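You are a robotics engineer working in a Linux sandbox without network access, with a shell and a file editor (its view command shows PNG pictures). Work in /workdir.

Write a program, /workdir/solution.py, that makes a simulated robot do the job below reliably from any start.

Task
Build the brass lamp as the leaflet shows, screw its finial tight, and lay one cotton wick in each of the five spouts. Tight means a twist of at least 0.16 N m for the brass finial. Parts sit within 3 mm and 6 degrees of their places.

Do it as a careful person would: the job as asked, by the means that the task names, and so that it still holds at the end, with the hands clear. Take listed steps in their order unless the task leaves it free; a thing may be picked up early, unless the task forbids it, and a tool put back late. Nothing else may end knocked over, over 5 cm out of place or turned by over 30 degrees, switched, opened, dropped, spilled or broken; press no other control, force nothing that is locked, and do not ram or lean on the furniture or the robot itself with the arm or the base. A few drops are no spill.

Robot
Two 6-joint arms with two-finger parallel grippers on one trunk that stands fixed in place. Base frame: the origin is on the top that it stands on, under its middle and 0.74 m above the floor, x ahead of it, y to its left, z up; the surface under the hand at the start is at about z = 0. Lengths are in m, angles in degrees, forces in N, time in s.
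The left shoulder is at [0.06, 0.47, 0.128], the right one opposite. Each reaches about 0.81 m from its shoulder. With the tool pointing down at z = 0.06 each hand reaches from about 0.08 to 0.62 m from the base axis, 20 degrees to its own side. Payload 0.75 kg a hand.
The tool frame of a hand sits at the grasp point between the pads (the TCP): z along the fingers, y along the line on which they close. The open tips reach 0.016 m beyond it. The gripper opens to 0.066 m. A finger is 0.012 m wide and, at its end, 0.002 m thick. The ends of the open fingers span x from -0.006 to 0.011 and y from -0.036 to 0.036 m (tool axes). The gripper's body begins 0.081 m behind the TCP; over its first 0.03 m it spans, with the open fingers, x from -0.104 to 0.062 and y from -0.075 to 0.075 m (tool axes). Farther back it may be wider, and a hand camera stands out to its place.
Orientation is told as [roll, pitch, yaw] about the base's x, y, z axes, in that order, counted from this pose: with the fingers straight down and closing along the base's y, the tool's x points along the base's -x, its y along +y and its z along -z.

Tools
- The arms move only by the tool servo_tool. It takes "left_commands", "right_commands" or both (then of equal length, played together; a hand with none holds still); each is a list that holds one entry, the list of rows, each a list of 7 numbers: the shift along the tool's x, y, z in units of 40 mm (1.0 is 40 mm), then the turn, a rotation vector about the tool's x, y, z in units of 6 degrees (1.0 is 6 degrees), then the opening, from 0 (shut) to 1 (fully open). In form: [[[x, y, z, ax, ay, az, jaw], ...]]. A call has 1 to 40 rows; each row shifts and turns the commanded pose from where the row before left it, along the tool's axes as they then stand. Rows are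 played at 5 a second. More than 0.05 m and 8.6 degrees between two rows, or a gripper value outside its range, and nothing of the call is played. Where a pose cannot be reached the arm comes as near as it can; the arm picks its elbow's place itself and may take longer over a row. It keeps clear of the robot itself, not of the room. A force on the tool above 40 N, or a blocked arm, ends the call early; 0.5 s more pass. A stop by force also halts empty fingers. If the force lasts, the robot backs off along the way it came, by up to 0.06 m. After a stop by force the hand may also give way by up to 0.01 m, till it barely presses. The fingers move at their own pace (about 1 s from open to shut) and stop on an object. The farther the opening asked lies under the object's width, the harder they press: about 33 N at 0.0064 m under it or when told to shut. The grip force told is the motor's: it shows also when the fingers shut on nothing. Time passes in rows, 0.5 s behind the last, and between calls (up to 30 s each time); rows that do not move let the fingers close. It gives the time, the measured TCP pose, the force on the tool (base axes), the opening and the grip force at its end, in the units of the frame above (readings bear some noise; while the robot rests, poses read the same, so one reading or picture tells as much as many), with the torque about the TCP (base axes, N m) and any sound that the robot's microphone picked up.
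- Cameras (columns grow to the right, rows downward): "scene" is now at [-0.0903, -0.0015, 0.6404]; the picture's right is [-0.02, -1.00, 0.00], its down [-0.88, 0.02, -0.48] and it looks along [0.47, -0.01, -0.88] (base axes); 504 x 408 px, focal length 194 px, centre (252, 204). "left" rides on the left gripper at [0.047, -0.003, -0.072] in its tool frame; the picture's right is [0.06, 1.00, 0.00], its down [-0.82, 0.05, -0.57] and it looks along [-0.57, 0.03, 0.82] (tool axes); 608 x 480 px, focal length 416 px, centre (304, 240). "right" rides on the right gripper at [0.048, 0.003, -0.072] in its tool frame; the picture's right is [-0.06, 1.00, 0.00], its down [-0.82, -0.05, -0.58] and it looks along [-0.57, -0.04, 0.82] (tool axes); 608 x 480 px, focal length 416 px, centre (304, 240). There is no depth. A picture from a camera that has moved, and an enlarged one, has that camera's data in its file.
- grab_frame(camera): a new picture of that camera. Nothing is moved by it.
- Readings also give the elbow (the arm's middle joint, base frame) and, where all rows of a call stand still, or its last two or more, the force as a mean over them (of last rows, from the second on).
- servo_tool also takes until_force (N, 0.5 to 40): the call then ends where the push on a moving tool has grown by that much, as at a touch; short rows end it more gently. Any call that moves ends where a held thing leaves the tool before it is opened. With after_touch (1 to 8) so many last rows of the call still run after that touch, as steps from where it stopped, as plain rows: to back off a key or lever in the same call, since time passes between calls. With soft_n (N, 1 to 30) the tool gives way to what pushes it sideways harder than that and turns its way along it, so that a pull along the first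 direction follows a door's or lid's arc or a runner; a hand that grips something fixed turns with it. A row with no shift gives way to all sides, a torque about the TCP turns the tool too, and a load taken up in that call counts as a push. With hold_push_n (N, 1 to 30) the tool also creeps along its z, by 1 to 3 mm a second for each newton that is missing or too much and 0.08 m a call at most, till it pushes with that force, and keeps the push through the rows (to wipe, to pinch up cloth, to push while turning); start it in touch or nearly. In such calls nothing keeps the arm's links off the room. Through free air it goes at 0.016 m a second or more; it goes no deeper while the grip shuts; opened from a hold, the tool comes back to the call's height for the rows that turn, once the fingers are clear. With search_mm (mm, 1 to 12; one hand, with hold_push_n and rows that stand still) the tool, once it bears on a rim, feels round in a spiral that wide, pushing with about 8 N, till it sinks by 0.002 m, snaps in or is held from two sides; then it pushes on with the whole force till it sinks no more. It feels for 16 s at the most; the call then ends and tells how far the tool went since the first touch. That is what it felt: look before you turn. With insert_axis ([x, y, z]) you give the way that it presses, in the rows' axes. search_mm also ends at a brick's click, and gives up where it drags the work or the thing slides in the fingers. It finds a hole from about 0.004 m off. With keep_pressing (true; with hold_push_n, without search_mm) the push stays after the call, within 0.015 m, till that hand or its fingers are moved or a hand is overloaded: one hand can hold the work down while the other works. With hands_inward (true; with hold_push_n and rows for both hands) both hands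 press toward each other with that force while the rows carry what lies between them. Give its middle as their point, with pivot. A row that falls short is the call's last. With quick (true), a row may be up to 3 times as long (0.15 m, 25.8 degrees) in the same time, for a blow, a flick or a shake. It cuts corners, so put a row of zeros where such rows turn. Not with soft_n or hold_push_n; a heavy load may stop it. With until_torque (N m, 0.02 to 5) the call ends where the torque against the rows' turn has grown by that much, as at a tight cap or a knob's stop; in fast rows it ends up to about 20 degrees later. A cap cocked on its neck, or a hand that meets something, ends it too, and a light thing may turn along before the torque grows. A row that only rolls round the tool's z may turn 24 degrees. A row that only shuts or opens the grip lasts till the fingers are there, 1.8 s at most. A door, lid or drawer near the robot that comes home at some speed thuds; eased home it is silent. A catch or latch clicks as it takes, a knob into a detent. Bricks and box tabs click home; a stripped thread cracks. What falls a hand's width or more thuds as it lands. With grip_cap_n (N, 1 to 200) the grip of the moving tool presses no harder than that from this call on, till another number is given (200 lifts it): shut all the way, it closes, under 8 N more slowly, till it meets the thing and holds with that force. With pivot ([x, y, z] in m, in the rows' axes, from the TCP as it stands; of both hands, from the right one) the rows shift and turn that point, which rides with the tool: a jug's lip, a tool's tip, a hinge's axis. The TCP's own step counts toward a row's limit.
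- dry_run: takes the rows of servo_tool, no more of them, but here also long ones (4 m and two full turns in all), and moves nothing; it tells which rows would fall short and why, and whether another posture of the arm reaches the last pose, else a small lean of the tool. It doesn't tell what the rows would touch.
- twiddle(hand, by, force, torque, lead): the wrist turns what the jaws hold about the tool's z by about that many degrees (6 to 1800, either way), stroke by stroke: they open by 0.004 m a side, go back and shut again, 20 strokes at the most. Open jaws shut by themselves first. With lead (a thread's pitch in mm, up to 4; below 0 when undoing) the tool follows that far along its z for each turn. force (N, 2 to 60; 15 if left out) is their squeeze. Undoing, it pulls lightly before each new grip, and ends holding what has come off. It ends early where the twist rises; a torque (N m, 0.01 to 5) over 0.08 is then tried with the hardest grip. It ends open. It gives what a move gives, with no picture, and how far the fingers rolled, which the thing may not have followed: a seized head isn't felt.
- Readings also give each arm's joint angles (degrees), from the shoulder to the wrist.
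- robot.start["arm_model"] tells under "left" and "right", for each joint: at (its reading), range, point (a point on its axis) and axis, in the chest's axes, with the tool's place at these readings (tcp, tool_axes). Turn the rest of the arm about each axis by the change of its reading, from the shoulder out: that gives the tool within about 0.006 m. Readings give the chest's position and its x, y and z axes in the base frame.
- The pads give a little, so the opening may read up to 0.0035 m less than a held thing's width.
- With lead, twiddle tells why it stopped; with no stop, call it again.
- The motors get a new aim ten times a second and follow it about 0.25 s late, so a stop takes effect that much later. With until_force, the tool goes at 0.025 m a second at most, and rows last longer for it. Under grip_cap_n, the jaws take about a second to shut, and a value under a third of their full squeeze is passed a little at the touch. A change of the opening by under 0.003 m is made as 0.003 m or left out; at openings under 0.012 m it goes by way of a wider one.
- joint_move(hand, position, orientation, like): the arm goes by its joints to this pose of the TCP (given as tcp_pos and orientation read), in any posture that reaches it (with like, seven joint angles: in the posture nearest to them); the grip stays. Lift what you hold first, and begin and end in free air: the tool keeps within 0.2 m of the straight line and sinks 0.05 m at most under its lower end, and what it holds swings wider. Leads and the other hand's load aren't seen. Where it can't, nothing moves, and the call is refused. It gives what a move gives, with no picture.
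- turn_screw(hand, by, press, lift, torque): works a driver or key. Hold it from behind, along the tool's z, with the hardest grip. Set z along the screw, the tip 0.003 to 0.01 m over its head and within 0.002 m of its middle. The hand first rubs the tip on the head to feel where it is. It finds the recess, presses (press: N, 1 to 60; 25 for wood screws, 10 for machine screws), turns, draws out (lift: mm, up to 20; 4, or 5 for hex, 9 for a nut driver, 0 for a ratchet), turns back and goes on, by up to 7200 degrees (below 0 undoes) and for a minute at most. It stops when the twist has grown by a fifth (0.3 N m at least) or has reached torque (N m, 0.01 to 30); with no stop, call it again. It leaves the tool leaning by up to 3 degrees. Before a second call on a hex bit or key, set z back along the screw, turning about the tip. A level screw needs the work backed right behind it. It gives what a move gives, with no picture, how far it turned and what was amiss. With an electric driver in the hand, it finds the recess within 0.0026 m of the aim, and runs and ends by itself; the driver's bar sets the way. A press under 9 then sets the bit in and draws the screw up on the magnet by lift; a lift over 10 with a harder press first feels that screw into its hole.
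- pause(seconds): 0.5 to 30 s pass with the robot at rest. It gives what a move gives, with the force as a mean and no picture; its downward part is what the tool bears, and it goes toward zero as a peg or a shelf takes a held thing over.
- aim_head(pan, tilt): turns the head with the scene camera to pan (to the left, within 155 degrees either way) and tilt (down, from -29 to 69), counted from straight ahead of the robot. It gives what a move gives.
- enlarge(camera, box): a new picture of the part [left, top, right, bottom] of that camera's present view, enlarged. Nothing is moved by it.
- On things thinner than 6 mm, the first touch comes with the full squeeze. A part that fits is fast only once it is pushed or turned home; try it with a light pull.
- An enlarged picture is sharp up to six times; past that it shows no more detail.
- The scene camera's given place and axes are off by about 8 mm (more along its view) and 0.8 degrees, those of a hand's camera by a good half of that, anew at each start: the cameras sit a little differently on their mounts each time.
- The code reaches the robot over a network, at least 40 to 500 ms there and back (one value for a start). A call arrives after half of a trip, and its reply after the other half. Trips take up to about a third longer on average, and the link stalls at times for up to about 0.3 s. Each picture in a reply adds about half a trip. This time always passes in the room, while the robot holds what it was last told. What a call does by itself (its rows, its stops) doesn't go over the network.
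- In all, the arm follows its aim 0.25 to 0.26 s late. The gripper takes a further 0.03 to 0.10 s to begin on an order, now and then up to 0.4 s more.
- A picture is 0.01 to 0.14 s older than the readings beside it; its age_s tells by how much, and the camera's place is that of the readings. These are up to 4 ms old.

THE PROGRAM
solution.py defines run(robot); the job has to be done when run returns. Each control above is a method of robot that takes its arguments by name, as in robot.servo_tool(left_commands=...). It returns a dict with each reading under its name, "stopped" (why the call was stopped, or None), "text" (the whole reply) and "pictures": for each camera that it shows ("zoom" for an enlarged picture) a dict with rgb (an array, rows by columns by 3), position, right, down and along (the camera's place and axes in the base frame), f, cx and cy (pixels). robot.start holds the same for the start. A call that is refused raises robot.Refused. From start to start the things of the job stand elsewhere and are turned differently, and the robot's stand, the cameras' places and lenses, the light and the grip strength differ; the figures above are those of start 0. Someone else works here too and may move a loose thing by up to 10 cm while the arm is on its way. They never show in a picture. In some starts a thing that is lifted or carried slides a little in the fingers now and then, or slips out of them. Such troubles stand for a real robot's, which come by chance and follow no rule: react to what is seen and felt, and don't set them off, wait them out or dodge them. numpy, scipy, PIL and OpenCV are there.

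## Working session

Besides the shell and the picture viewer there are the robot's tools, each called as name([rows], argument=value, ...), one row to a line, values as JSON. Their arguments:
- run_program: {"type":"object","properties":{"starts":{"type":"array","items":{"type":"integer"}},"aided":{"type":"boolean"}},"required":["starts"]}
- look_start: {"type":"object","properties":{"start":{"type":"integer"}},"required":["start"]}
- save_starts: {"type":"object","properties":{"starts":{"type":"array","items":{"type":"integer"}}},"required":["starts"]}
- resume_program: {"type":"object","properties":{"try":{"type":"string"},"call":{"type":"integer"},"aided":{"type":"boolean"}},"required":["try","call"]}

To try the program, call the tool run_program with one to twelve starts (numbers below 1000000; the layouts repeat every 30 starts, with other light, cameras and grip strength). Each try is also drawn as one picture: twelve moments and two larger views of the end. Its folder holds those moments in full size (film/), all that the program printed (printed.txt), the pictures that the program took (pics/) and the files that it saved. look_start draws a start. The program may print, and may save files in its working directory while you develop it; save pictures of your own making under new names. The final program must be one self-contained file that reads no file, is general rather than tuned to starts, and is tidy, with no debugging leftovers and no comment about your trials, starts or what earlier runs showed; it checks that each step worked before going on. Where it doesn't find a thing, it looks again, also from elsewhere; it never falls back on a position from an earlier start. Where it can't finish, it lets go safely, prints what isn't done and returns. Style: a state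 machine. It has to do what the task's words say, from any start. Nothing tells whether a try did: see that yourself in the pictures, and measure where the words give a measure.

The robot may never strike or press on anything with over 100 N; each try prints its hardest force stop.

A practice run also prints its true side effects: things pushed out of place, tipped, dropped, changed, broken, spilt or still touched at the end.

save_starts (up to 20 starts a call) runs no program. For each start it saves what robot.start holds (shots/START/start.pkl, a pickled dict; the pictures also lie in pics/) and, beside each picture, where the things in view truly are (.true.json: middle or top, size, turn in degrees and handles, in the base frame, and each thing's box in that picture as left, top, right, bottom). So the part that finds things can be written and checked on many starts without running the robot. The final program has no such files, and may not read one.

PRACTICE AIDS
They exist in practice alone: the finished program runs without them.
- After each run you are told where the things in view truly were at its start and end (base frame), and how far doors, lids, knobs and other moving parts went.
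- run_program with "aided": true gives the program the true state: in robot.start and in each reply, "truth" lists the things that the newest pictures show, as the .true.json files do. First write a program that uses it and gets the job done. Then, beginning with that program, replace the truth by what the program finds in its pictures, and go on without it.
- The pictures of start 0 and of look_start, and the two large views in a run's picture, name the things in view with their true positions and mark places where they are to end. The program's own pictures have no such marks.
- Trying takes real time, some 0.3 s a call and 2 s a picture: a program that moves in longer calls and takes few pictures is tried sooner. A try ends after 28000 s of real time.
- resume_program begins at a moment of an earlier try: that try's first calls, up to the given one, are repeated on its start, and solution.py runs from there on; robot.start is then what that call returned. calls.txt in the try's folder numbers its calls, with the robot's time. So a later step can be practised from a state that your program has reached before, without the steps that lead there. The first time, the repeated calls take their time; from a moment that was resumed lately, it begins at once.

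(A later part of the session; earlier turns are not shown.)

```bash
cd /workdir; cat src/i_job.py | sed -n 1,470p
```

```text
# ---------------------------------------------------------------------------- the job

class Estimate:
    """The uncertainty of a level offset or lean that is seen from one side at a time."""

    def __init__(self, doubt, noise):
        self.covariance, self.noise = np.diag([doubt, doubt, 0]) ** 2, noise

    def correction(self, aside, surprise):
        """What to add, when the value along aside was seen to be greater than thought by surprise."""
        gain = self.covariance @ aside / (aside @ self.covariance @ aside + self.noise ** 2)
        self.covariance = self.covariance - np.outer(gain, aside) @ self.covariance
        return gain * surprise

    def age(self):
        self.covariance = self.covariance + np.diag([1, 1, 0]) * (2 * self.noise) ** 2

    def worst(self):
        """The direction in which it is least known, and the doubt that way."""
        values, vectors = np.linalg.eigh(self.covariance)
        return vectors[:, 2] * np.sign(vectors[:, 2] @ heading(1.0)), math.sqrt(values[2])


class Job(Rig):
    """The state machine. Each state does one step, checks it and returns the next state."""
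    PATIENCE, INSPECTIONS, TIME_LIMIT = 7, 8, 2700
    HOVER = 5 * MM
    # Depths under the rod's tip at which a piece is checked on its way down.
    DEPTHS = np.array([6.5, 17.5, 29, 41, 55, 75, 100, 125, 150, 175, 200]) * MM
    # The finial seats after about six turns: it runs freely till the first angle and is home by the second.
    FREE_TURN, FULL_TURN, SHORT_STROKE = 1980 * DEG, 2700 * DEG, 45 * DEG

    def __init__(self, robot):
        super().__init__(robot)
        self.plan = self.placing = self.offset = self.lean = self.missing = None
        self.setbacks = self.detours = self.inspections = 0
        self.stroke, self.turned, self.twists = None, 0.0, []
        self.screwed = self.tight = self.dish_found = self.inspected = False

    def run(self, state):
        while state:
            snap(self, state.__name__)  # dev
            try:
                state = state()
            except (Setback, self.robot.Refused, ValueError) as setback:
                print("Setback:", setback)
                if isinstance(setback, ValueError): print(traceback.format_exc())  # dev
                self.setbacks += 1
                state = self.recover if self.setbacks < self.PATIENCE + 4 else None
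        self.report()

    @property
    def hopeless(self):
        time = max(arm.reply["time"] for arm in self.arms.values())
        return self.setbacks >= self.PATIENCE or time > self.TIME_LIMIT

    def note_progress(self):
        self.setbacks = self.detours = 0
        for arm in self.arms.values():
            arm.shunned.clear()

    def forget_heights(self):
        """What an arm has learnt about the rod's height holds only for the posture it had."""
        for arm in self.arms.values():
            arm.bias = flat(arm.bias)

    def finish(self):
        if self.world:
            self.clear_hands()
        return None

    def report(self):
        world = self.world
        undone = [f"the {shape.name} isn't on the lamp" for shape in SEATS
                  if not (world and world.placed(shape))]
        if not self.tight:
            undone.append("the finial wasn't felt to be tight")
        empty = len(world.empty_seats()) if world and world.placed(DISH) else 5
        if empty:
            undone.append(f"{empty} of the spouts have no wick in place")
        elif not self.inspected:
            undone.append("the wicks aren't checked")
        print("Not done: " + "; ".join(undone) + "." if undone else "The lamp is built.")

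    # -------- getting to know the room

    def orient(self):
        """Finds the board and takes the hands out of the head camera's view."""
        self.world = World(self.find_board())
        for arm in self.arms.values():
            inward = unit(flat(arm.linkage.shoulder - arm.pose.p))
            arm.jump(arm.joints(arm.pose.shifted(0.025 * UP + 0.04 * inward)))
            self.park(arm)
        self.world = World(self.find_board())
        return self.survey

    def survey(self):
        """Finds the foot and all loose parts from the head."""
        world = self.world
        self.clear_hands()
        pictures = [self.look("scene", world.board.at([-0.03, y, BOARD_TOP]), 0.17) for y in (0, 0.18, -0.18)]
        self.find_foot(pictures[0])
        world.loose = [part for part in world.loose if part.in_dish]
        for shapes in ([DISH], [shape for shape in SEATS if shape is not DISH]):
            world.loose += recognise(pictures, [shape for shape in shapes if not world.placed(shape)], world,
                                     world.parts)
        for picture in pictures:
            self.note_wicks(picture)
        wicks = [part.middle for part in world.loose if part.shape is WICK]
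        if world.rails is None and wicks:
            world.rails = flat(world.on_board(np.median(wicks, 0)))
        for part in [world.foot] + world.loose:  # dev
            log("  ", part.shape.name, part.middle / MM, angle_between(part.pose.axis, UP) / DEG, part.score)  # dev
        return self.calibrate_arms

    def find_foot(self, picture):
        world = self.world
        if world.foot:
            screen = np.vstack([moved_balls(part.pose, part.shape.balls()) for part in world.built]
                               or np.zeros((1, 4)))
            prior = spread(np.array([10, 10, 0.3]) * MM, 0.2 * DEG)
            fit = fit_part(FOOT.outline, picture, world.foot.pose, prior, 12 * MM, screen)
            log("foot again", fit.support, fit.count, (fit.pose.p - world.foot.pose.p) / MM)  # dev
            if fit.support > 0.5:
                return world.move_lamp(fit.pose.p)
        found = recognise([picture], [FOOT], world)
        if not found:
            raise Setback("the lamp's foot isn't in sight")
        world.move_lamp(found[0].pose.p)

    def note_wicks(self, picture):
        for wick in find_wicks(picture, self.world):
            if all(norm(wick.middle - part.middle) > 0.008 for part in self.world.loose):
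                self.world.loose.append(wick)

    def calibrate_arms(self):
        for arm in self.arms.values():
            if not arm.calibrated:
                self.calibrate(arm)
                self.park(arm)
        self.world.stand = np.mean([arm.calibration.shift for arm in self.arms.values()], 0)
        self.room = 0.02
        return self.choose

    def table_views(self):
        """Pictures of the open table from the head, then of the whole work area from the hands."""
        world = self.world
        self.clear_hands()
        for x, y in ((-0.27, 0), (-0.27, 0.24), (-0.27, -0.24), (0, 0.44), (0, -0.44), (-0.25, 0.46),
                     (-0.25, -0.46)):
            yield self.look("scene", world.board.at([x, y, 0]), 0.17)
        for arm in self.arms.values():
            for x, y in ((0.05, 0.18), (-0.1, 0.2), (-0.16, 0.05), (0.1, 0.03), (0, 0.34), (-0.05, 0.48),
                         (-0.27, 0.22)):
                goal = plan_view(world, arm, world.board.at([x, y * arm.side, 0]), (-25, -10), (0.26, 0.32))
                if goal is not None:
                    arm.jaw = FULL_OPENING
                    self.travel(arm, goal)
                    yield self.look(arm.name)
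            self.park(arm)

    def search(self):
        """Looks for the missing part all over the table."""
        world, shape = self.world, self.missing
        for picture in self.table_views():
            if shape is WICK:
                self.note_wicks(picture)
            else:
                world.loose += recognise([picture], [shape], world, world.parts)
            if any(part.shape is shape for part in world.loose):
                return self.choose
        if world.doubtful:
            print(f"The {shape.name} is nowhere else, so it is taken to be on the rod.")
            world.confirm()
            return self.choose
        self.setbacks += 2
        raise Setback(f"the {shape.name} is nowhere to be seen")

    # -------- choosing the next step

    def choose(self):
        """Finds the leaflet's next step and plans it."""
        world = self.world
        if self.hopeless:
            return self.finish
        shape = next((shape for shape in SEATS if not world.placed(shape)), WICK)
        parts = sorted((part for part in world.loose if part.shape is shape),
                       key=lambda part: (part.middle[2] < BOARD_TOP, -part.middle[1]))
        if shape is WICK:
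            if not self.screwed:
                return self.reach_finial
            if not self.dish_found:
                return self.find_dish
            if not world.empty_seats() or not (parts or self.inspected):
                return self.inspect
        if not parts:
            self.missing = shape
            return self.search
        world.doubtful = None
        if shape is not WICK:
            self.forget_heights()
        ways = {WICK: self.wick_ways, FINIAL: self.finial_ways}.get(shape, self.piece_ways)
        for self.plan, self.placing in itertools.chain(ways(*parts), self.clearing_ways(parts[0])):
            if self.plan:
                log("plan", shape.name, self.placing.__name__, self.plan.arm.name, self.plan.cost, "tilt", angle_between(self.plan.grip.axis, -UP) / DEG, "goal", (self.plan.goal.p - world.rod(SEATS.get(shape, 0))) / MM, np.degrees(self.plan.arm.joints(self.plan.start @ self.plan.grip)).round(), np.degrees(self.plan.arm.joints(self.plan.goal @ self.plan.grip)).round())  # dev
                return self.pick
        raise Setback(f"neither hand can take the {shape.name}")

    def piece_ways(self, part):
        """Straight to the rod, or else first to a place from which that can be done."""
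        arms = self.arms.values()
        if part.shape is DISH and part.pose.axis[2] < 0:
            yield plan_rolling(self.world, arms, part), self.roll_over
        yield plan_threading(self.world, arms, part), self.thread
        yield plan_standing(self.world, arms, part), self.set_down
        yield plan_laying(self.world, arms, part), self.set_down

    def clearing_ways(self, part):
        """Moves a loose brass part that lies so close that it may be in the fingers' way."""
        world, arms = self.world, self.arms.values()
        surface = part.pose.apply(part.shape.rings().reshape(-1, 3))
        gaps = {other: other.shape.distance(other.pose.inverse().apply(surface)).min()
                for other in world.loose if other is not part and other.shape is not WICK}
        for other in sorted(gaps, key=gaps.get):
            if gaps[other] < 0.04:
                yield plan_standing(world, arms, other), self.set_down
                yield plan_laying(world, arms, other), self.set_down

    def finial_ways(self, part):
        arms = self.arms.values()
        strokes = plan_strokes(self.world, arms, [part])
        for self.stroke in strokes[:4]:
            yield plan_screwing(self.world, self.stroke, part), self.start_finial
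        for stroke in strokes[:1]:
            yield plan_standing(self.world, arms, part, stroke.arm), self.set_down
            yield plan_laying(self.world, arms, part, stroke.arm), self.set_down

    def wick_ways(self, *wicks):
        """A wick that lies amiss goes to the nearest spout; else the spouts are filled from the left.

        One that has come out amiss again is aimed a little past its place.
        """
        world, arms = self.world, self.arms.values()
        for wick in wicks:
            if wick.in_dish:
                seat = min(world.empty_seats(), key=lambda seat: norm(seat.at(WICK.middle) - wick.middle))
                short = (seat.at(WICK.middle) - wick.middle) @ seat.axis * (self.inspections > 1)
                aim = seat.shifted(np.clip(0.4 * short, -1.5 * MM, 1.5 * MM) * flat(seat.axis))
                yield plan_wick(world, arms, wick, aim), self.lay_wick
        wicks = [wick for wick in wicks if not wick.in_dish]
        seat = max(world.empty_seats(),
                   key=lambda seat: norm(seat.at(WICK.middle) - self.arms["right"].linkage.shoulder))
        for wick in wicks:
            yield plan_wick(world, arms, wick, seat), self.lay_wick
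        taker = min(arms, key=lambda arm: norm(seat.at(WICK.middle) - arm.linkage.shoulder))
        for wick in wicks:
            yield plan_laying(world, arms, wick, taker), self.set_down

    # -------- taking and putting

    def pick(self):
        """Has a last look at the part from close by and grips it."""
        plan, world = self.plan, self.world
        arm, part, shape = plan.arm, plan.part, plan.part.shape
        part.pose, rolling = plan.start, self.placing == self.roll_over
        arm.jaw = min(plan.opening, FULL_OPENING)
        self.travel(arm, arm.joints(backed_off(part.pose @ plan.grip)))
        part.pose = self.look_closely(arm, part)
        grasp, change = part.pose @ plan.grip, part.pose.minus(plan.start)
        if not part.in_dish and (norm(change[:3]) > 12 * MM or norm(change[3:]) > 10 * DEG):
            print(f"The {shape.name} lies otherwise than planned for.")
            self.setbacks += 1
            return self.choose
        arm.glide(backed_off(grasp, 0.012), still=1)
        if arm.settle(grasp, np.array([1.6, 1.6, 1.2 if shape is WICK else 1.6]) * MM) > 3.5 * MM:
            arm.shunned.append(arm.q)
            raise Setback(f"the fingers don't get round the {shape.name}")
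        if (shape is WICK or rolling) and self.tip_gap(arm) < 2.8 * MM:
            arm.glide(arm.pose.shifted(-(self.tip_gap(arm) + 2 * MM) * UP), 0.003, still=1, touching=True)
            log("touched down", self.tip_gap(arm) / MM)  # dev
            part.pose = part.pose.shifted(self.tip_gap(arm) * UP)
        arm.set_jaw(0.0, grip_cap_n=22 if rolling else shape.squeeze)
        log("closed", arm.width / MM, plan.width / MM, arm.reply[arm.name + "_grip_force"])  # dev
        world.loose.remove(part)
        off_centre = arm.pose.inverse().at(grasp.at(FINGERTIP)) * Y
        arm.held = Part(shape, (arm.pose.inverse() @ part.pose).shifted(-off_centre))
        self.check_grip(arm)
        return self.placing if rolling else self.lift

    def lift(self):
        arm = self.plan.arm
        width = arm.width
        arm.glide(arm.pose.shifted(0.04 * UP))
        if not self.check_load(arm) and abs(arm.width - width) > 1 * MM:
            raise Setback(f"the {arm.held.shape.name} has moved in the fingers")
        return self.placing

    def tip_gap(self, arm):
        """How high the fingertips are above the ground."""
        tips = arm.pose.apply(FINGERTIP + np.outer([-0.5, 0.5], arm.width * Y))
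        return np.min(tips[:, 2] - self.world.ground_height(tips)) - 4 * MM * abs(arm.pose.R[2, 0])

    def look_closely(self, arm, part):
        """The pose of a loose part as this hand's camera finds it."""
        shape = part.shape
        if part.in_dish:
            self.sight_dish(arm, self.look(arm.name), part.middle)
            return part.pose.shifted(arm.bias)
        picture = self.look(arm.name, part.middle, max(shape.radius, shape.height / 2) + 0.015)
        if shape is WICK:
            for wick in find_wicks(picture, self.world):
                log("close look", (wick.middle - part.middle) / MM, angle_between(wick.pose.axis, part.pose.axis) / DEG)  # dev
                axis = wick.pose.axis * np.sign(wick.pose.axis @ part.pose.axis)
                if norm(wick.middle - part.middle) < 0.01 and angle_between(axis, part.pose.axis) < 15 * DEG:
                    axes = swing(part.pose.axis, axis) @ part.pose.R
                    return Pose(wick.middle - axes @ WICK.middle, axes)
        else:
            seen = fit_resting(shape, picture, part.pose, self.world, 5 * MM)
            log("close look", seen.score, seen.pose.minus(part.pose)[:3] / MM, seen.pose.minus(part.pose)[3:] / DEG)  # dev
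            if seen.score > 0.5:
                return seen.pose
            others = [other for other in self.world.parts if other is not part]
            for seen in recognise([picture], [shape], self.world, others):
                if norm(seen.middle - part.middle) < 0.015:
                    return seen.pose
        arm.shunned.append(arm.joints(part.pose @ self.plan.grip))
        raise Setback(f"the {shape.name} isn't seen where it was")

    def check_grip(self, arm):
        if not 0.8 * self.plan.width - 2.5 * MM < arm.width < self.plan.width + 5 * MM:
            raise Setback(f"the {arm.held.shape.name} isn't in the fingers as it should be")

    def check_load(self, arm):
        """Checks the grip and sees how a brass part sits in the fingers now; False if that isn't plain."""
        self.check_grip(arm)
        shape, pose = arm.held.shape, arm.load_pose
        if shape is WICK:
            return True
        picture = self.look(arm.name, pose.at(shape.middle), max(shape.radius, shape.height / 2) + 0.015)
        fits = [fit_part(shape.outline, picture, pose, spread(search * MM, 2 * search * DEG),
                         1.5 * search * MM, self.hand_screen(arm)) for search in (2, 6)]
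        swung = angle_between(fits[1].pose.axis, pose.axis)
        fit = fits[int(fits[1].support > fits[0].support + 0.08 + 0.3 * swung)]
        twist = fit.pose.minus(pose)  # dev
        log("in hand", "%.2f %.2f" % (fits[0].support, fits[1].support), fit.count, twist[:3] @ arm.pose.R / MM, twist[3:] @ arm.pose.R / DEG, arm.width / MM)  # dev
        keep(picture=picture, shape=shape.name, pose=arm.load_pose, fit=fit.pose, screen=self.hand_screen(arm), kind="load")  # dev
        if fit.support < 0.35 + 0.3 * angle_between(fit.pose.axis, pose.axis):
            return False
        arm.held.pose = arm.pose.inverse() @ fit.pose
        return True

    def carry(self, arm, tool):
        self.travel(arm, arm.joints(tool), 0.03)
        self.check_load(arm)

    def let_go(self, arm):
        shape = arm.held.shape
        arm.set_jaw(min(max(self.plan.width, arm.width) + shape.play, FULL_OPENING), 2)
        arm.held = None
        self.draw_back(arm, shape.withdrawal)

    def draw_back(self, arm, distance):
        """Draws the fingers back by that distance, or as far as the arm can."""
        path = arm.joints(backed_off(arm.pose, distance * np.linspace(0.1, 1, 10)[:, None]))
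        path = path[np.cumprod(arm.linkage.allows(path)) > 0]
        if len(path):
            arm.follow(arm.timed(path, 0.015))

    def set_down(self):
        """Puts the held part on the board."""
        plan, world, arm = self.plan, self.world, self.plan.arm
        shape = arm.held.shape
        self.carry(arm, (plan.goal @ plan.grip).shifted(0.04 * UP))
        now = arm.load_pose
        goal = Pose(plan.goal.p, swing(now.axis, plan.goal.axis) @ now.R)
        tool = goal @ arm.held.pose.inverse()
        arm.glide(tool.shifted(0.006 * UP), still=1)
        arm.glide(tool.shifted(-1.5 * MM * UP), 0.003, still=1, touching=True)
        self.let_go(arm)
        world.loose.append(Part(shape, goal))
        self.detours += 1
        if self.detours > 3:
            raise Setback(f"the {shape.name} is still awkward to take")
        return self.choose

    def roll_over(self):
        """Rolls the overturned dish over its far edge by the gripped spout, and lets it sink upright."""
        plan, arm = self.plan, self.plan.arm
        self.detours += 1
        arm.held = None  # its weight stays on the ground, and it is let go at any setback
        path = arm.joints(rolling_tools(plan.part.pose, plan.grip, 20)[1:])
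        if not arm.linkage.allows(path).all():
            raise Setback(f"the {arm.name} arm can't follow the dish over")
        arm.follow(arm.timed(path, 0.012), touching=True)
        self.look(arm.name)  # dev
        arm.set_jaw(plan.opening, 4)
        self.draw_back(arm, 0.05)
        if self.detours > 3:
            raise Setback("the dish doesn't stay upright")
        return self.survey

    # -------- lining up with the rod

    def over_rod(self, arm, height, aside=0.0):
        """The tool's pose that has the held part upright on the rod's line, its foot at that height."""
        now = arm.load_pose
        if angle_between(now.axis, UP) > 30 * DEG:
            raise Setback(f"the {arm.held.shape.name} has swung in the fingers")
        place = Pose(self.world.rod(height) + arm.bias + aside, swing(now.axis, UP) @ now.R)
        return place @ arm.held.pose.inverse()

    def hover(self, arm, height, tolerance=0.7 * MM):
        tolerances = np.array([tolerance, tolerance, 3 * MM])
        if arm.settle(self.over_rod(arm, height), tolerances, arm.held.pose.p, tries=5) > 7 * MM:
            raise Setback(f"the {arm.held.shape.name} doesn't get over the rod")

    def take_watch(self, arm, later, wanted):
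        """Moves the other hand to where it sees the held part and the rod's tip."""
        watcher, held = self.other(arm), arm.held
        slopes = (8, 16) if self.world.placed(DISH) else (-7, 0) if held.shape is DISH else (-7, 0, 8)
        points = arm.load_pose.apply(held.shape.rings(12).reshape(-1, 3))
        goal = plan_watching(self.world, watcher, slopes, points, arm_balls(arm, arm.q, arm.width, held),
                             later, self.hand_screen(arm), wanted)
        watcher.jaw = FULL_OPENING
        self.travel(watcher, goal)

    def sight_load(self, arm, watcher):
        """Corrects the rod's place and the held part's lean by one camera's view of both."""
        world, shape = self.world, arm.held.shape
        lowest = max(ROD_TOP - 0.035, SEATS[shape] + (13 if shape is SLEEVE else 1) * MM)
        highest = arm.load_height + min(shape.height, 0.045)
        picture = self.look(watcher.name, world.rod((lowest + highest) / 2),
                            max((highest - lowest) / 2, shape.radius * 0.9) + 0.008)
        pose, rod, screen = arm.load_pose, world.rod(0) + watcher.bias, self.hand_screen(*{arm, watcher})
        rises = np.array([0] if watcher is arm else [0, 6, -6, 11, -11]) * MM
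        fit = fit_carried(shape, picture, pose.shifted(watcher.bias - arm.bias), rises, screen)
        eye = fit.pose.inverse().at(picture.pose.p)
        covered = shape.radius * max(eye[2] - ROD_TOP + fit.pose.p[2], 0) / norm(eye[:2])
        aside, offset, strength = rod_offset(
            picture, rod, (lowest, min(ROD_TOP - 2 * MM, fit.pose.p[2] - covered - MM)), 5 * MM, screen)
        miss = (fit.pose.p - rod) @ aside - offset
        log("  sight", watcher.name, "sup %.2f n %d" % (fit.support, fit.count), "rod %.2f %.3f" % (offset / MM, strength), "miss %.2f (model %.2f) lean %.1f (%.1f)" % (miss / MM, (pose.p - world.rod(0) - arm.bias) @ aside / MM, fit.pose.axis @ aside / DEG, pose.axis @ aside / DEG), "dz %.1f" % ((fit.pose.p[2] - arm.load_height) / MM), aside[:2])  # dev
        keep(picture=picture, shape=shape.name, pose=pose, fit=fit.pose, rod=rod, screen=screen, kind="sight")  # dev
        if fit.support < 0.3 or fit.count < 20 or strength < 0.05:
            if watcher is not arm:
                watcher.shunned.append(watcher.q)
            return
        arm.bias = arm.bias - self.offset.correction(aside, miss - (pose.p - world.rod(0) - arm.bias) @ aside)
        if watcher is not arm:
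            watcher.bias = watcher.bias + offset * aside
            arm.bias = arm.bias - 0.7 * ramp(fit.support, 0.35, 0.55) * (fit.pose.p[2] - arm.load_height) * UP
            axis = pose.axis + self.lean.correction(aside, (fit.pose.axis - pose.axis) @ aside)
            arm.held.pose = arm.pose.inverse() @ Pose(pose.p, swing(pose.axis, axis) @ pose.R)

    def present(self, arm):
        goal = self.plan.goal @ self.plan.grip
        self.carry(arm, goal.shifted((ROD_TOP + 0.02 - self.plan.goal.p[2]) * UP + arm.bias))

    def line_up(self, arm, tools):
        """Holds the part just over the rod, lined up from two sides, with room for these tool poses."""
        watcher, opening = self.other(arm), min(arm.width + arm.held.shape.play, FULL_OPENING)
        later = np.vstack([arm_balls(arm, arm.joints(tool), opening, arm.held) for tool in tools])
        self.offset, self.lean = Estimate(3 * MM, 0.25 * MM), Estimate(2 * DEG, 0.4 * DEG)
        self.hover(arm, ROD_TOP + 0.011, tolerance=2 * MM)
        eye = arm.calibration.camera(arm.q).p
        if arm.held.shape is not DISH and norm(flat(eye - arm.load_pose.p)) > 0.022:
            self.sight_load(arm, arm)
        for _ in range(4):
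            direction, doubt = self.offset.worst()
            if doubt < 0.75 * MM:
```

```bash
cd /workdir; cat src/e_world.py src/f_find.py
```

```text
# ---------------------------------------------------------------------------- the room

@dataclass(eq=False)
class Part:
    """A part and its pose: in the room or, while it is held, in the tool's axes."""
    shape: Shape
    pose: Pose
    score: float = 0.0

    @property
    def middle(self):
        return self.pose.at(self.shape.middle)

    @property
    def in_dish(self):
        return self.shape is WICK and self.middle[2] > SEATS[DISH]


def balls_in(low, high, radius):
    """Balls (x, y, z, radius) that fill a box; all given in mm."""
    lines = [np.linspace(a + radius, b - radius, 1 + math.ceil((b - a - 2 * radius) / (1.7 * radius + 1)))
             for a, b in zip(low, high)]
    return np.stack(np.meshgrid(*lines, [radius]), -1).reshape(-1, 4) * MM


def moved_balls(pose, balls):
    points = pose.apply(balls[..., :3])
    return np.concatenate([points, np.broadcast_to(balls[..., 3:], points.shape[:-1] + (1,))], -1)


FINGER_BALLS = np.vstack([
    balls_in((back, 0, z - half), (front, 2 * half, z + half), half) for z, back, front, half in (
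        (15, -1.5, 7.7, 1), (11, -3, 9, 1.8), (6, -5, 10, 3), (-1, -7, 12, 4.5), (-11, -11, 14, 7),
        (-24, -16, 18, 9.5), (-40, -24, 22, 13), (-57, -29, 25, 15))])
BODY_BALLS = np.vstack([
    balls_in((-34, -77, -104), (22, 77, -70), 12),
    balls_in((-110, -28, -142), (-54, 28, -89), 14),
    balls_in((24, -23, -106), (66, 23, -68), 14),
    balls_in((-62, -18, -136), (-26, 18, -100), 18)])
WRIST_BALLS = balls_in((-38, -38, -235), (38, 38, -95), 38)


def hand_balls(width):
    finger = FINGER_BALLS + [0, width / 2, 0, 0]
    return np.vstack([finger, finger * [1, -1, 1, 1], BODY_BALLS, WRIST_BALLS])


def link_balls(arm, q):
    """Balls along the upper arm and the forearm."""
    elbow, wrist, _, _ = arm.linkage.chain(q + arm.calibration.offsets)
    shoulder = arm.linkage.shoulder
    points = np.stack([a + share * (b - a) for a, b in ((shoulder, elbow), (elbow, wrist))
                       for share in (0.17, 0.33, 0.5, 0.67, 0.83, 1)][2:], -2)
    balls = np.concatenate([points, np.full(points.shape[:-1] + (1,), 0.04)], -1)
    return moved_balls(arm.calibration.base, balls)


def arm_balls(arm, q, width=FULL_OPENING, held=None):
    """The links, the hand and what it holds, as balls in the room."""
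    hand = hand_balls(width)
    if held:
        hand = np.vstack([hand, moved_balls(held.pose, held.shape.balls())])
    return np.concatenate([link_balls(arm, q), moved_balls(arm.calibration.tool(q), hand)], -2)


def ball_gaps(these, those):
    """The gap between each of these balls and the nearest of those."""
    those = np.swapaxes(those, -1, -2)
    squares = (np.sum(these[..., :3] ** 2, -1, keepdims=True) - 2 * these[..., :3] @ those[..., :3, :]
               + np.sum(those[..., :3, :] ** 2, -2, keepdims=True))
    return (np.sqrt(np.maximum(squares, 0)) - these[..., 3:] - those[..., 3:, :]).min(-1)


def own_gap(arm, q):
    """The gap between the hand's body and the arm that carries it."""
    body = moved_balls(arm.calibration.tool(q), BODY_BALLS)
    return ball_gaps(link_balls(arm, q)[..., :-1, :], body).min(-1)


def in_the_way(arm, q, balls):
    return ball_gaps(arm_balls(arm, q), balls).min() < 0.02


def hidden_by(balls, eye, points):
    """Which points lie behind any of the balls, seen from the eye."""
    rays, centres = points - eye, balls[:, :3] - eye
    depth = unit(rays) @ centres.T
    aside = np.sum(centres ** 2, -1) - depth ** 2
    return np.any((aside < balls[:, 3] ** 2) & (depth > 0.02) & (depth < norm(rays)[:, None]), 1)


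class World:
    """What is known of the room: the board, the loose parts and the lamp as far as built."""
    POST = np.array([[0, 0, -0.05], [0, 0, 0.05], [-0.08, 0, 0.65]])

    def __init__(self, board):
        self.board, self.stand = board, np.zeros(3)  # stand: where the robot's base frame truly lies
        self.loose, self.built = [], []
        self.foot = self.rails = None
        self.doubtful = None  # a part that should be on the rod but hasn't been seen there

    @property
    def parts(self):
        return [part for part in [self.foot, self.doubtful, *self.built, *self.loose] if part]

    def confirm(self):
        self.built.append(self.doubtful)
        self.doubtful = None

    def on_board(self, points):
        return (points - self.board.p) @ self.board.R

    def rod(self, height):
        return flat(self.foot.pose.p) + height * UP

    def placed(self, shape):
        return next((part for part in self.built if part.shape is shape), None)

    def move_lamp(self, point):
        """Notes a new place of the foot, and so of all that sits on it."""
        for part in self.parts[1:]:
            if part.in_dish or part not in self.loose:
                part.pose = part.pose.shifted(flat(point - self.foot.pose.p))
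        self.foot = Part(FOOT, Pose.upright(flat(point) + BOARD_TOP * UP))

    def turn_dish(self, angle):
        """Notes a turn of the dish about the rod, and so of the wicks in it."""
        motion = Pose.upright(self.rod(0), angle) @ Pose(-self.rod(0), np.eye(3))
        for part in self.parts:
            if part.shape is DISH or part.in_dish:
                part.pose = motion @ part.pose

    def empty_seats(self):
        """Where the wicks are to lie in the spouts that have none yet."""
        seats = self.placed(DISH).pose @ WICK_SEATS
        wicks = [part.middle for part in self.built if part.shape is WICK]
        return [seats[k] for k in range(5)
                if all(norm(seats[k].at(WICK.middle) - wick) > 0.02 for wick in wicks)]

    def behind_lamp(self, eye, point):
        """Whether the foot or the dish is in the way from the eye to a point on the board."""
        share = (SEATS[DISH] + 0.022 - point[2]) / (eye[2] - point[2])
        if self.placed(DISH) and share < 1 and norm(flat(point + share * (eye - point) - self.rod(0))) < 0.08:
            return True
        return norm(flat(point - self.rod(0))) < FOOT.radius

    def in_work_area(self, points):
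        x, y = np.moveaxis(self.on_board(points)[..., :2], -1, 0)
        return (x > -0.38) & (x < BOARD_HALF[0] + 0.035) & (np.abs(y) < 0.56)

    def rails_distance(self, points):
        if self.rails is None:
            return np.inf
        return box_distance(np.abs(self.on_board(points) - self.rails), RAIL_OFFSET * X, RAIL_HALF)

    def ground_distance(self, points):
        local = self.on_board(points)
        board = box_distance(local, UP * (BOARD_TOP - 0.05), np.append(BOARD_HALF, 0.05))
        return np.minimum(np.minimum(local[..., 2], board), self.rails_distance(points))

    def ground_height(self, points):
        """The top of the table, board, rails or foot; unknown rails may be anywhere on the board."""
        on_board = np.all(np.abs(self.on_board(points)[..., :2]) < BOARD_HALF, -1)
        on_rails = self.rails is None or self.rails_distance(flat(points) + BOARD_TOP * UP) < 0.5 * MM
        on_foot = np.interp(norm(flat(points - self.rod(0))), *FOOT.profile[:0:-1].T, right=0)
        return on_board * np.where(on_rails, RAIL_TOP, BOARD_TOP + on_foot)

    def furniture_distance(self, points):
        """From the camera post, the arms' bases, the leaflet and what stands behind the board."""
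        local = self.on_board(points)
        behind = local[..., 0] - BOARD_HALF[0] - 8 * MM
        leaflet = np.maximum.reduce([0.94 * (0.364 * local[..., 2] - behind), local[..., 2] - 0.27,
                                     np.abs(local[..., 1]) - 0.33])
        points = points - self.stand
        mirrored = np.abs(points) * Y + points * (X + UP)
        return np.minimum.reduce([
            leaflet, np.maximum(-behind + 0.01, local[..., 2] - 0.12),
            rod_distance(points, *self.POST[:2]) - 0.054, rod_distance(points, *self.POST[1:]) - 0.04,
            box_distance(mirrored, np.array([0, 0.47, 0]), np.array([0.135, 0.075, 0.02])),
            box_distance(mirrored, np.array([0.06, 0.47, 0.08]), np.array([0.05, 0.05, 0.08]))])

    def parts_distance(self, points, skip=()):
        """From the rod and the parts, up to 0.1 m."""
        distance = np.full(points.shape[:-1], 0.1)
        if self.foot and self.foot not in skip:
            rod = rod_distance(points, self.rod(0.03), self.rod(ROD_TOP - ROD_RADIUS)) - ROD_RADIUS
            distance = np.minimum(distance, rod)
        for part in self.parts:
            if part not in skip:
                size = max(part.shape.radius, part.shape.height / 2)
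                near = np.sum((points - part.middle) ** 2, -1) < (size + 0.08) ** 2
                local = (points[near] - part.pose.p) @ part.pose.R
                distance[near] = np.minimum(distance[near], part.shape.distance(local))
        return distance

    def gaps(self, balls, skip=()):
        """Each ball's gaps to the ground, to the furniture and to the parts."""
        points = balls[..., :3]
        return np.array([self.ground_distance(points), self.furniture_distance(points),
                         self.parts_distance(points, skip)]) - balls[..., 3]

    def rested(self, shape, pose, way=-UP):
        """The pose shifted along a downward direction until the part touches the ground."""
        points = shape.rings().reshape(-1, 3)
        for _ in range(6):
            gap = self.ground_distance(pose.apply(points)).min()
            pose = pose.shifted(way * gap / max(-way[2], 0.3))
        return pose

    def nearest_edge(self, shape, pose):
        """The direction of a board edge that the part may be leaning on, or None."""
        beyond = np.abs(self.on_board(pose.apply(shape.rings().reshape(-1, 3)))[:, :2]) - BOARD_HALF
        if beyond.max(1).min() > 6 * MM or beyond.max() < -2 * MM:
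            return None
        return self.board.R[:, 1 - np.argmax(beyond.max(0))]


# ---------------------------------------------------------------------------- finding things

def fit_part(edges, picture, pose, prior, search, screen=None):
    """Fits a part's edges within a search distance; screen holds balls that may hide some."""
    def outline(picture, pose):
        for points, normals, judge in edges(picture, pose):
            seen = slice(None) if screen is None else ~hidden_by(screen, picture.pose.p, points)
            yield points[seen], normals[seen], judge

    scale = picture.scale(pose.p)
    widest, finest = max(search * scale, 4), max(0.5 * MM * scale, 3)
    reaches = np.geomspace(widest, finest, 2 + int(math.log2(1 + widest / finest)))
    return fit_outline(outline, [picture], pose, prior, [*reaches, finest])


def fit_carried(shape, picture, pose, rises, screen):
    """Fits a held part, starting from each of these heights above the pose till it fits well."""
    best, prior = None, spread(2.5 * MM, 4 * DEG)
    for rise in rises:
        fit = fit_part(shape.outline, picture, pose.shifted(rise * UP), prior, 5 * MM, screen)
        if best is None or fit.support > best.support + 0.1:
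            best = fit
        if best.support > 0.7:
            break
    return best


def bore_shows(shape, picture, pose):
    """How plainly a dark bore shows where the pose has one (0 to 1)."""
    for points, _, judge in shape.face_edges(pose.inverse().at(picture.pose.p)):
        if judge is hole_edge:
            rim = pose.apply(points)
            inner, outer = (picture.sample(picture.project(rim.mean(0) + size * (rim - rim.mean(0))))
                            for size in (0.5, 1.6))
            return hole_edge(inner, outer).mean()
    return 0.0


def fit_resting(shape, picture, pose, world, search):
    """The best fit of a part that lies level or, across an edge or other things, aslant."""
    way = unit(pose.at(shape.middle) - picture.pose.p)
    starts, edge = [(pose, 0.3 * DEG)], world.nearest_edge(shape, world.rested(shape, pose, way))
    if edge is not None:
        middle = Pose(pose.at(shape.middle), np.eye(3))
        starts += [(middle @ Pose(np.zeros(3), turn(edge, lean * DEG)) @ middle.inverse() @ pose, 6 * DEG)
                   for lean in (0, -20, 20)]
    elif shape is DISH:
        starts.append((pose, 7 * DEG))
    fits = []
    for pose, lean in starts:
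        prior = spread(np.array([search, search, 0.7 * MM]), np.array([lean, lean, 15 * DEG]))
        for width in (search, search / 3):
            fit = fit_part(shape.outline, picture, world.rested(shape, pose, way), prior, width)
            pose = fit.pose
        fits.append(Part(shape, pose, fit.support + 0.15 * bore_shows(shape, picture, pose)
                         - 0.07 * (lean > 1 * DEG)))
        if fits[0].score > 0.95:
            break
    return max(fits, key=lambda part: part.score)


def brass_blobs(picture, world, known):
    """The brass areas of the work area, less the known parts: (corner, mask, spot) of each."""
    mask = is_brass(picture.rgb) > 0.5
    for part in known:
        mask &= part.shape.paint(picture, part.pose, np.zeros(mask.shape, np.uint8)) == 0
    mask[rows, columns] = world.in_work_area(picture.on_level(np.column_stack([columns, rows]), 0.02))
    labels, _ = ndimage.label(ndimage.binary_opening(ndimage.binary_fill_holes(mask), iterations=2))
    for label, box in enumerate(ndimage.find_objects(labels), 1):
        corner, blob = np.array([box[1].start, box[0].start]), labels[box] == label
        yield corner, blob, picture.on_level(corner + np.argwhere(blob).mean(0)[::-1], 0.025)


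def match_silhouettes(picture, corner, blob, spot, shapes):
    """The shapes and resting poses whose silhouettes best match a brass area."""
    scale = picture.scale(spot)
    zoom, border, area = min(1.0, 700 / scale), int(0.012 * scale), blob.sum() / scale ** 2
    padded = cv2.resize(np.pad(blob, border).astype(np.float32), None, fx=zoom, fy=zoom,
                        interpolation=cv2.INTER_AREA)
    matches = []
    for shape in shapes:
        half = int(1.35 * math.hypot(shape.radius, shape.height / 2) * scale * zoom) + 4
        for axes in shape.resting_axes() if area > shape.radius * shape.height else ():
            pose = Pose(spot - axes @ shape.middle, axes)
            inside = shape.paint(picture, pose, np.zeros((2 * half + 1,) * 2, np.uint8), zoom,
                                 picture.project(spot) - half / zoom)
            around = cv2.dilate(inside, np.ones((5, 5), np.uint8)) - inside
            kernel = inside / inside.sum() - 0.6 * around / max(around.sum(), 1)
            response = cv2.filter2D(padded, -1, kernel, borderType=cv2.BORDER_CONSTANT)
            _, score, _, place = cv2.minMaxLoc(response)
            middle = picture.on_level((np.array(place) + 0.5) / zoom - 0.5 + corner - border, 0.025)
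            matches.append(Part(shape, pose.shifted(middle - spot), score + 0.04 * (axes[2, 2] > 0.99)))
    kept = []
    for match in sorted(matches, key=lambda match: -match.score):
        if match.score > max(0.55, kept[0].score - 0.15 if kept else 0) and len(kept) < 6 and all(
                other.shape is not match.shape or angle_between(match.pose.axis, other.pose.axis) > 0.7
                for other in kept):
            kept.append(match)
    return kept


def recognise(pictures, shapes, world, known=()):
    """Finds at most one part of each shape among the brass things in these pictures."""
    found = []
    for least in (0.8, 0.68, 0.58):
        missing = [shape for shape in shapes if all(part.shape is not shape for part in found)]
        candidates, spots = [], []
        for picture in pictures if missing else ():
            for corner, blob, spot in brass_blobs(picture, world, [*known, *found]):
                whole = corner.min() > 1 and np.all(corner + blob.shape[::-1] < picture.size - 1)
                if any(norm(spot - other) < 0.01 for other in spots) or (least > 0.7 and not whole):
                    continue
                spots += [spot] * bool(whole)
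                for match in match_silhouettes(picture, corner, blob, spot, missing):
                    part = fit_resting(match.shape, picture, match.pose, world, 4 * MM)
                    part.score = 0.6 * part.score + 0.4 * match.score
                    candidates.append((part, picture))
        for part, picture in sorted(candidates, key=lambda entry: -entry[0].score):
            taken, own = np.zeros((2, *picture.rgb.shape[:2]), np.uint8)
            for other in found:
                other.shape.paint(picture, other.pose, taken)
            part.shape.paint(picture, part.pose, own)
            if (part.score > least and (own & taken).sum() < 0.4 * own.sum()
                    and all(other.shape is not part.shape for other in found)):
                found.append(part)
    return found


def is_cotton(rgb):
    return (rgb[..., 1] > 70) & (redness(rgb) < 0.2) & (yellowness(rgb) < 0.3)


def cotton_mask(picture, world):
    """The pixels that are pale on the board or, once no brass lies there, whiter than the open table."""
    size = int(0.012 * picture.scale(picture.on_level(picture.size / 2, 0))) + 3
    whiter = ndimage.black_tophat(ndimage.gaussian_filter(yellowness(picture.rgb), size / 20), size) > 0.05
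    mask = is_cotton(picture.rgb) & ~ndimage.binary_dilation(
        ndimage.binary_opening(is_brass(picture.rgb) > 0.5, iterations=2), iterations=2)
    points = picture.on_level(np.argwhere(mask)[:, ::-1], BOARD_TOP)
    on_board = np.all(np.abs(world.on_board(points)[:, :2]) < BOARD_HALF - 2 * MM, 1)
    on_table = whiter[mask] & world.in_work_area(points) & (world.furniture_distance(points) > 0.012)
    mask[mask] = on_board | on_table & bool(world.placed(FINIAL))
    return ndimage.binary_closing(mask, iterations=2)


def strands(points):
    """Splits a patch of level points into straight strips as wide as a wick, the fullest first."""
    normals, lines = heading(np.arange(0, 180, 3) * DEG), np.arange(-40, 41) * MM
    least = max(len(points) / 6, 40)
    while len(points) > least:
        offsets = (points - points.mean(0)) @ normals.T
        counts = np.sum(np.abs(offsets[::1 + len(points) // 400, :, None] - lines) < WICK.radius, 0)
        normal, line = np.unravel_index(np.argmax(counts), counts.shape)
        inside = np.abs(offsets[:, normal] - lines[line]) < 5.5 * MM
        if inside.sum() < least:
            return
        yield points[inside]
        points = points[~inside]


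def lying_wick(middle, along, bed):
    """The pose of a wick at that place and heading; bed tells the least height of its axis at a point."""
    steps, slopes = np.linspace(-0.5, 0.5, 27) * WICK.height, np.arange(-0.5, 0.5, 0.01)
    lowest = np.max(bed(flat(middle) + np.outer(steps, along)) - np.outer(slopes, steps), 1)
    best = np.argmin(lowest + 1 * MM * np.abs(slopes))
    axis = unit(along + slopes[best] * UP)
    return Pose.along(flat(middle) + lowest[best] * UP - WICK.height / 2 * axis, axis)


def wick_from_strand(picture, world, points):
    """The wick that a strip of cotton shows, though one of its ends may be hidden; or None."""
    centre, along = points.mean(0), np.linalg.eigh(np.cov(points.T))[1][:, 2]
    ends = centre + np.outer(np.percentile((points - centre) @ along, [0.5, 99.5]), along)
    beyond = ends + np.outer([-4 * MM, 4 * MM], along)
    colours = picture.sample(picture.project(beyond))
    free = picture.shows(beyond) & (np.maximum(is_board(colours), is_pale(colours)) > 0.5)
    if not free.any() or not 1.1 * MM < np.std((points - centre) @ np.cross(UP, along)) < 3 * MM:
        return None
    pixels = picture.project(ends)
    for _ in range(4):
        along, spare = unit(flat(ends[1] - ends[0])), norm(ends[1] - ends[0]) - WICK.height
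        middle = ends.mean(0) + along * (min(spare, 2 * MM) / 2 - MM) * (int(free[1]) - int(free[0]))
        pose = lying_wick(middle, along, lambda points: world.ground_height(points) + WICK.radius)
        ends = picture.on_level(pixels, pose.apply(np.outer([0, WICK.height], UP))[:, 2:])
    fits = (-9 if free.all() else -20) * MM < spare < 9 * MM
    return Part(WICK, pose) if fits and not world.behind_lamp(picture.pose.p, middle) else None


def find_wicks(picture, world):
    """The wicks that lie on the rails, the board or the table."""
    labels, _ = ndimage.label(cotton_mask(picture, world))
    for label, box in enumerate(ndimage.find_objects(labels), 1):
        pixels = np.argwhere(labels[box] == label)[:, ::-1] + [box[1].start, box[0].start]
        for points in strands(picture.on_level(pixels, RAIL_TOP + WICK.radius)):
            yield from filter(None, [wick_from_strand(picture, world, points)])


def wick_ends(picture, pose):
    eye = pose.inverse().at(picture.pose.p)
    for end, outward in ((0 * UP, -UP), (WICK.height * UP, UP)):
        across = unit(np.cross(eye - end, UP))
        points = end + np.outer(np.linspace(-2, 2, 7) * MM, across)
        normals = sight_normals(eye, points, across, outward)
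        yield pose.apply(points + 1.5 * MM * unit(flat(normals))), normals @ pose.R.T, cotton_edge


def fit_held_wick(picture, pose, screen):
    """Fits the ends of a wick that the fingers leave free only along its length."""
    prior = spread(np.array([0.5, 0.5, 3]) * MM, 0.3 * DEG)
    axes = np.kron(np.eye(2), pose.R)
    return fit_part(wick_ends, picture, pose, axes @ prior @ axes.T, 6 * MM, screen)


def cotton_on_brass(picture):
    """For each pixel, how much it looks like cotton rather than brass or glare (0 to 1)."""
    green = ndimage.grey_opening(picture.rgb[..., 1], 7)
    glare = ramp(green / ndimage.maximum_filter(cv2.medianBlur(green, 5), 121), 0.94, 0.98)
    return is_grey(picture.rgb) * (1 - glare)


def dish_bed(points):
    """The least height of a wick's axis on the dish's floor, in a spout or across the rim."""
    seat, radius = WICK_SEATS[0], norm(points)
    aside = radius * np.abs(wrap(5 * np.arctan2(points[:, 1], points[:, 0]))) / 5
    spout = (radius > 50 * MM) * (radius - seat.p[0]) * seat.axis[2] / seat.axis[0]
    rim = np.interp(radius, np.array([48, 53, 58, 61]) * MM, [0, 13 * MM, 13 * MM, 0])
    return seat.p[2] + np.where(aside < 5 * MM, spout, rim)


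def wicks_in_dish(picture, dish):
    """The poses, in the dish's axes, of the wicks that a picture from above shows in it."""
    seat, cell = WICK_SEATS[0], 0.5 * MM

    def square(half):
        line = np.arange(-round(half / cell), round(half / cell) + 1) * cell
        return np.stack(np.meshgrid(line, line, [0.0]), -1)[:, :, 0]

    def raised(points):
        """At the height of a seated wick's axis."""
        heights = seat.p[2] + seat.axis[2] / seat.axis[0] * np.maximum(norm(flat(points)) - seat.p[0], 0)
        return flat(points) + heights[..., None] * UP

    def template(yaw):
        along, across, _ = np.moveaxis(np.abs(square(0.032) @ turn(UP, yaw)), -1, 0)
        beyond = (along - WICK.height * seat.axis[0] / 2) / MM
        core = ramp(across / MM, 2.7, 2.2)
        inside = core * ramp(beyond, 0.25, -0.25)
        caps = core * ramp(beyond, 4, 3.5) - inside
        flanks = (beyond < 0) * ramp(np.abs(across / MM - 4.6), 1.2, 0.7)
        return (inside - caps - flanks) / inside.sum()

    grid = raised(square(0.085))
    finial = FINIAL.paint(picture, dish.shifted((SEATS[FINIAL] - SEATS[DISH]) * UP),
                          np.zeros(picture.rgb.shape[:2], np.uint8))
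    evidence = cv2.remap(np.float32((cotton_on_brass(picture) - 0.4) * (1 - finial)),
                         np.float32(picture.project(dish.apply(grid))), None, cv2.INTER_LINEAR)
    yaws = np.arange(0, 180, 1.5) * DEG
    responses = np.array([cv2.filter2D(evidence, -1, template(yaw)) for yaw in yaws])
    scores = responses.max(0) * (norm(flat(grid)) < DISH.radius)
    for _ in range(5):
        place = np.unravel_index(np.argmax(scores), scores.shape)
        log("  wick score", scores[place])  # dev
        if scores[place] < 0.5:
            return
        middle, along = flat(grid[place]), heading(yaws[np.argmax(responses[:, place[0], place[1]])])
        along *= math.copysign(1, along @ middle)
        reach = WICK.height / 2 * along
        scores[rod_distance(flat(grid), middle - reach, middle + reach) < 5 * MM] = 0
        yield lying_wick(middle - 0.4 * MM * along, along, dish_bed)  # the raised end looks a little long


def rod_offset(picture, foot, heights, search, screen):
    """How far aside the rod stands in a picture: direction, distance and edge strength."""
    aside = unit(np.cross(foot + heights[0] * UP - picture.pose.p, UP))
    step = 0.1 * MM
    offsets = np.arange(-round(search / step) - 40, round(search / step) + 41) * step
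    points = foot + np.arange(*heights, 0.25 * MM)[:, None, None] * UP + offsets[:, None] * aside
    points = points[picture.shows(points).all(1)
                    & ~hidden_by(screen, picture.pose.p, points[:, len(offsets) // 2])]
    if len(points) < 16:
        return aside, 0.0, 0.0
    strip = ndimage.uniform_filter1d(np.log(picture.sample(picture.project(points)) + 12), 8, axis=0)
    edges = np.sqrt(np.minimum(norm(strip[:, 4:] - strip[:, :-4]), 0.3)).mean(0) ** 2
    half = round((THREAD_RADIUS if heights[0] > ROD_TOP - 1.5 * THREAD_LENGTH else ROD_RADIUS) / step)
    pairs = ndimage.gaussian_filter1d(np.sqrt(edges[2 * half:] * edges[:-2 * half]), 1.5)
    best = np.argmax(pairs)
    return aside, offsets[best + half + 2], pairs[best]
```

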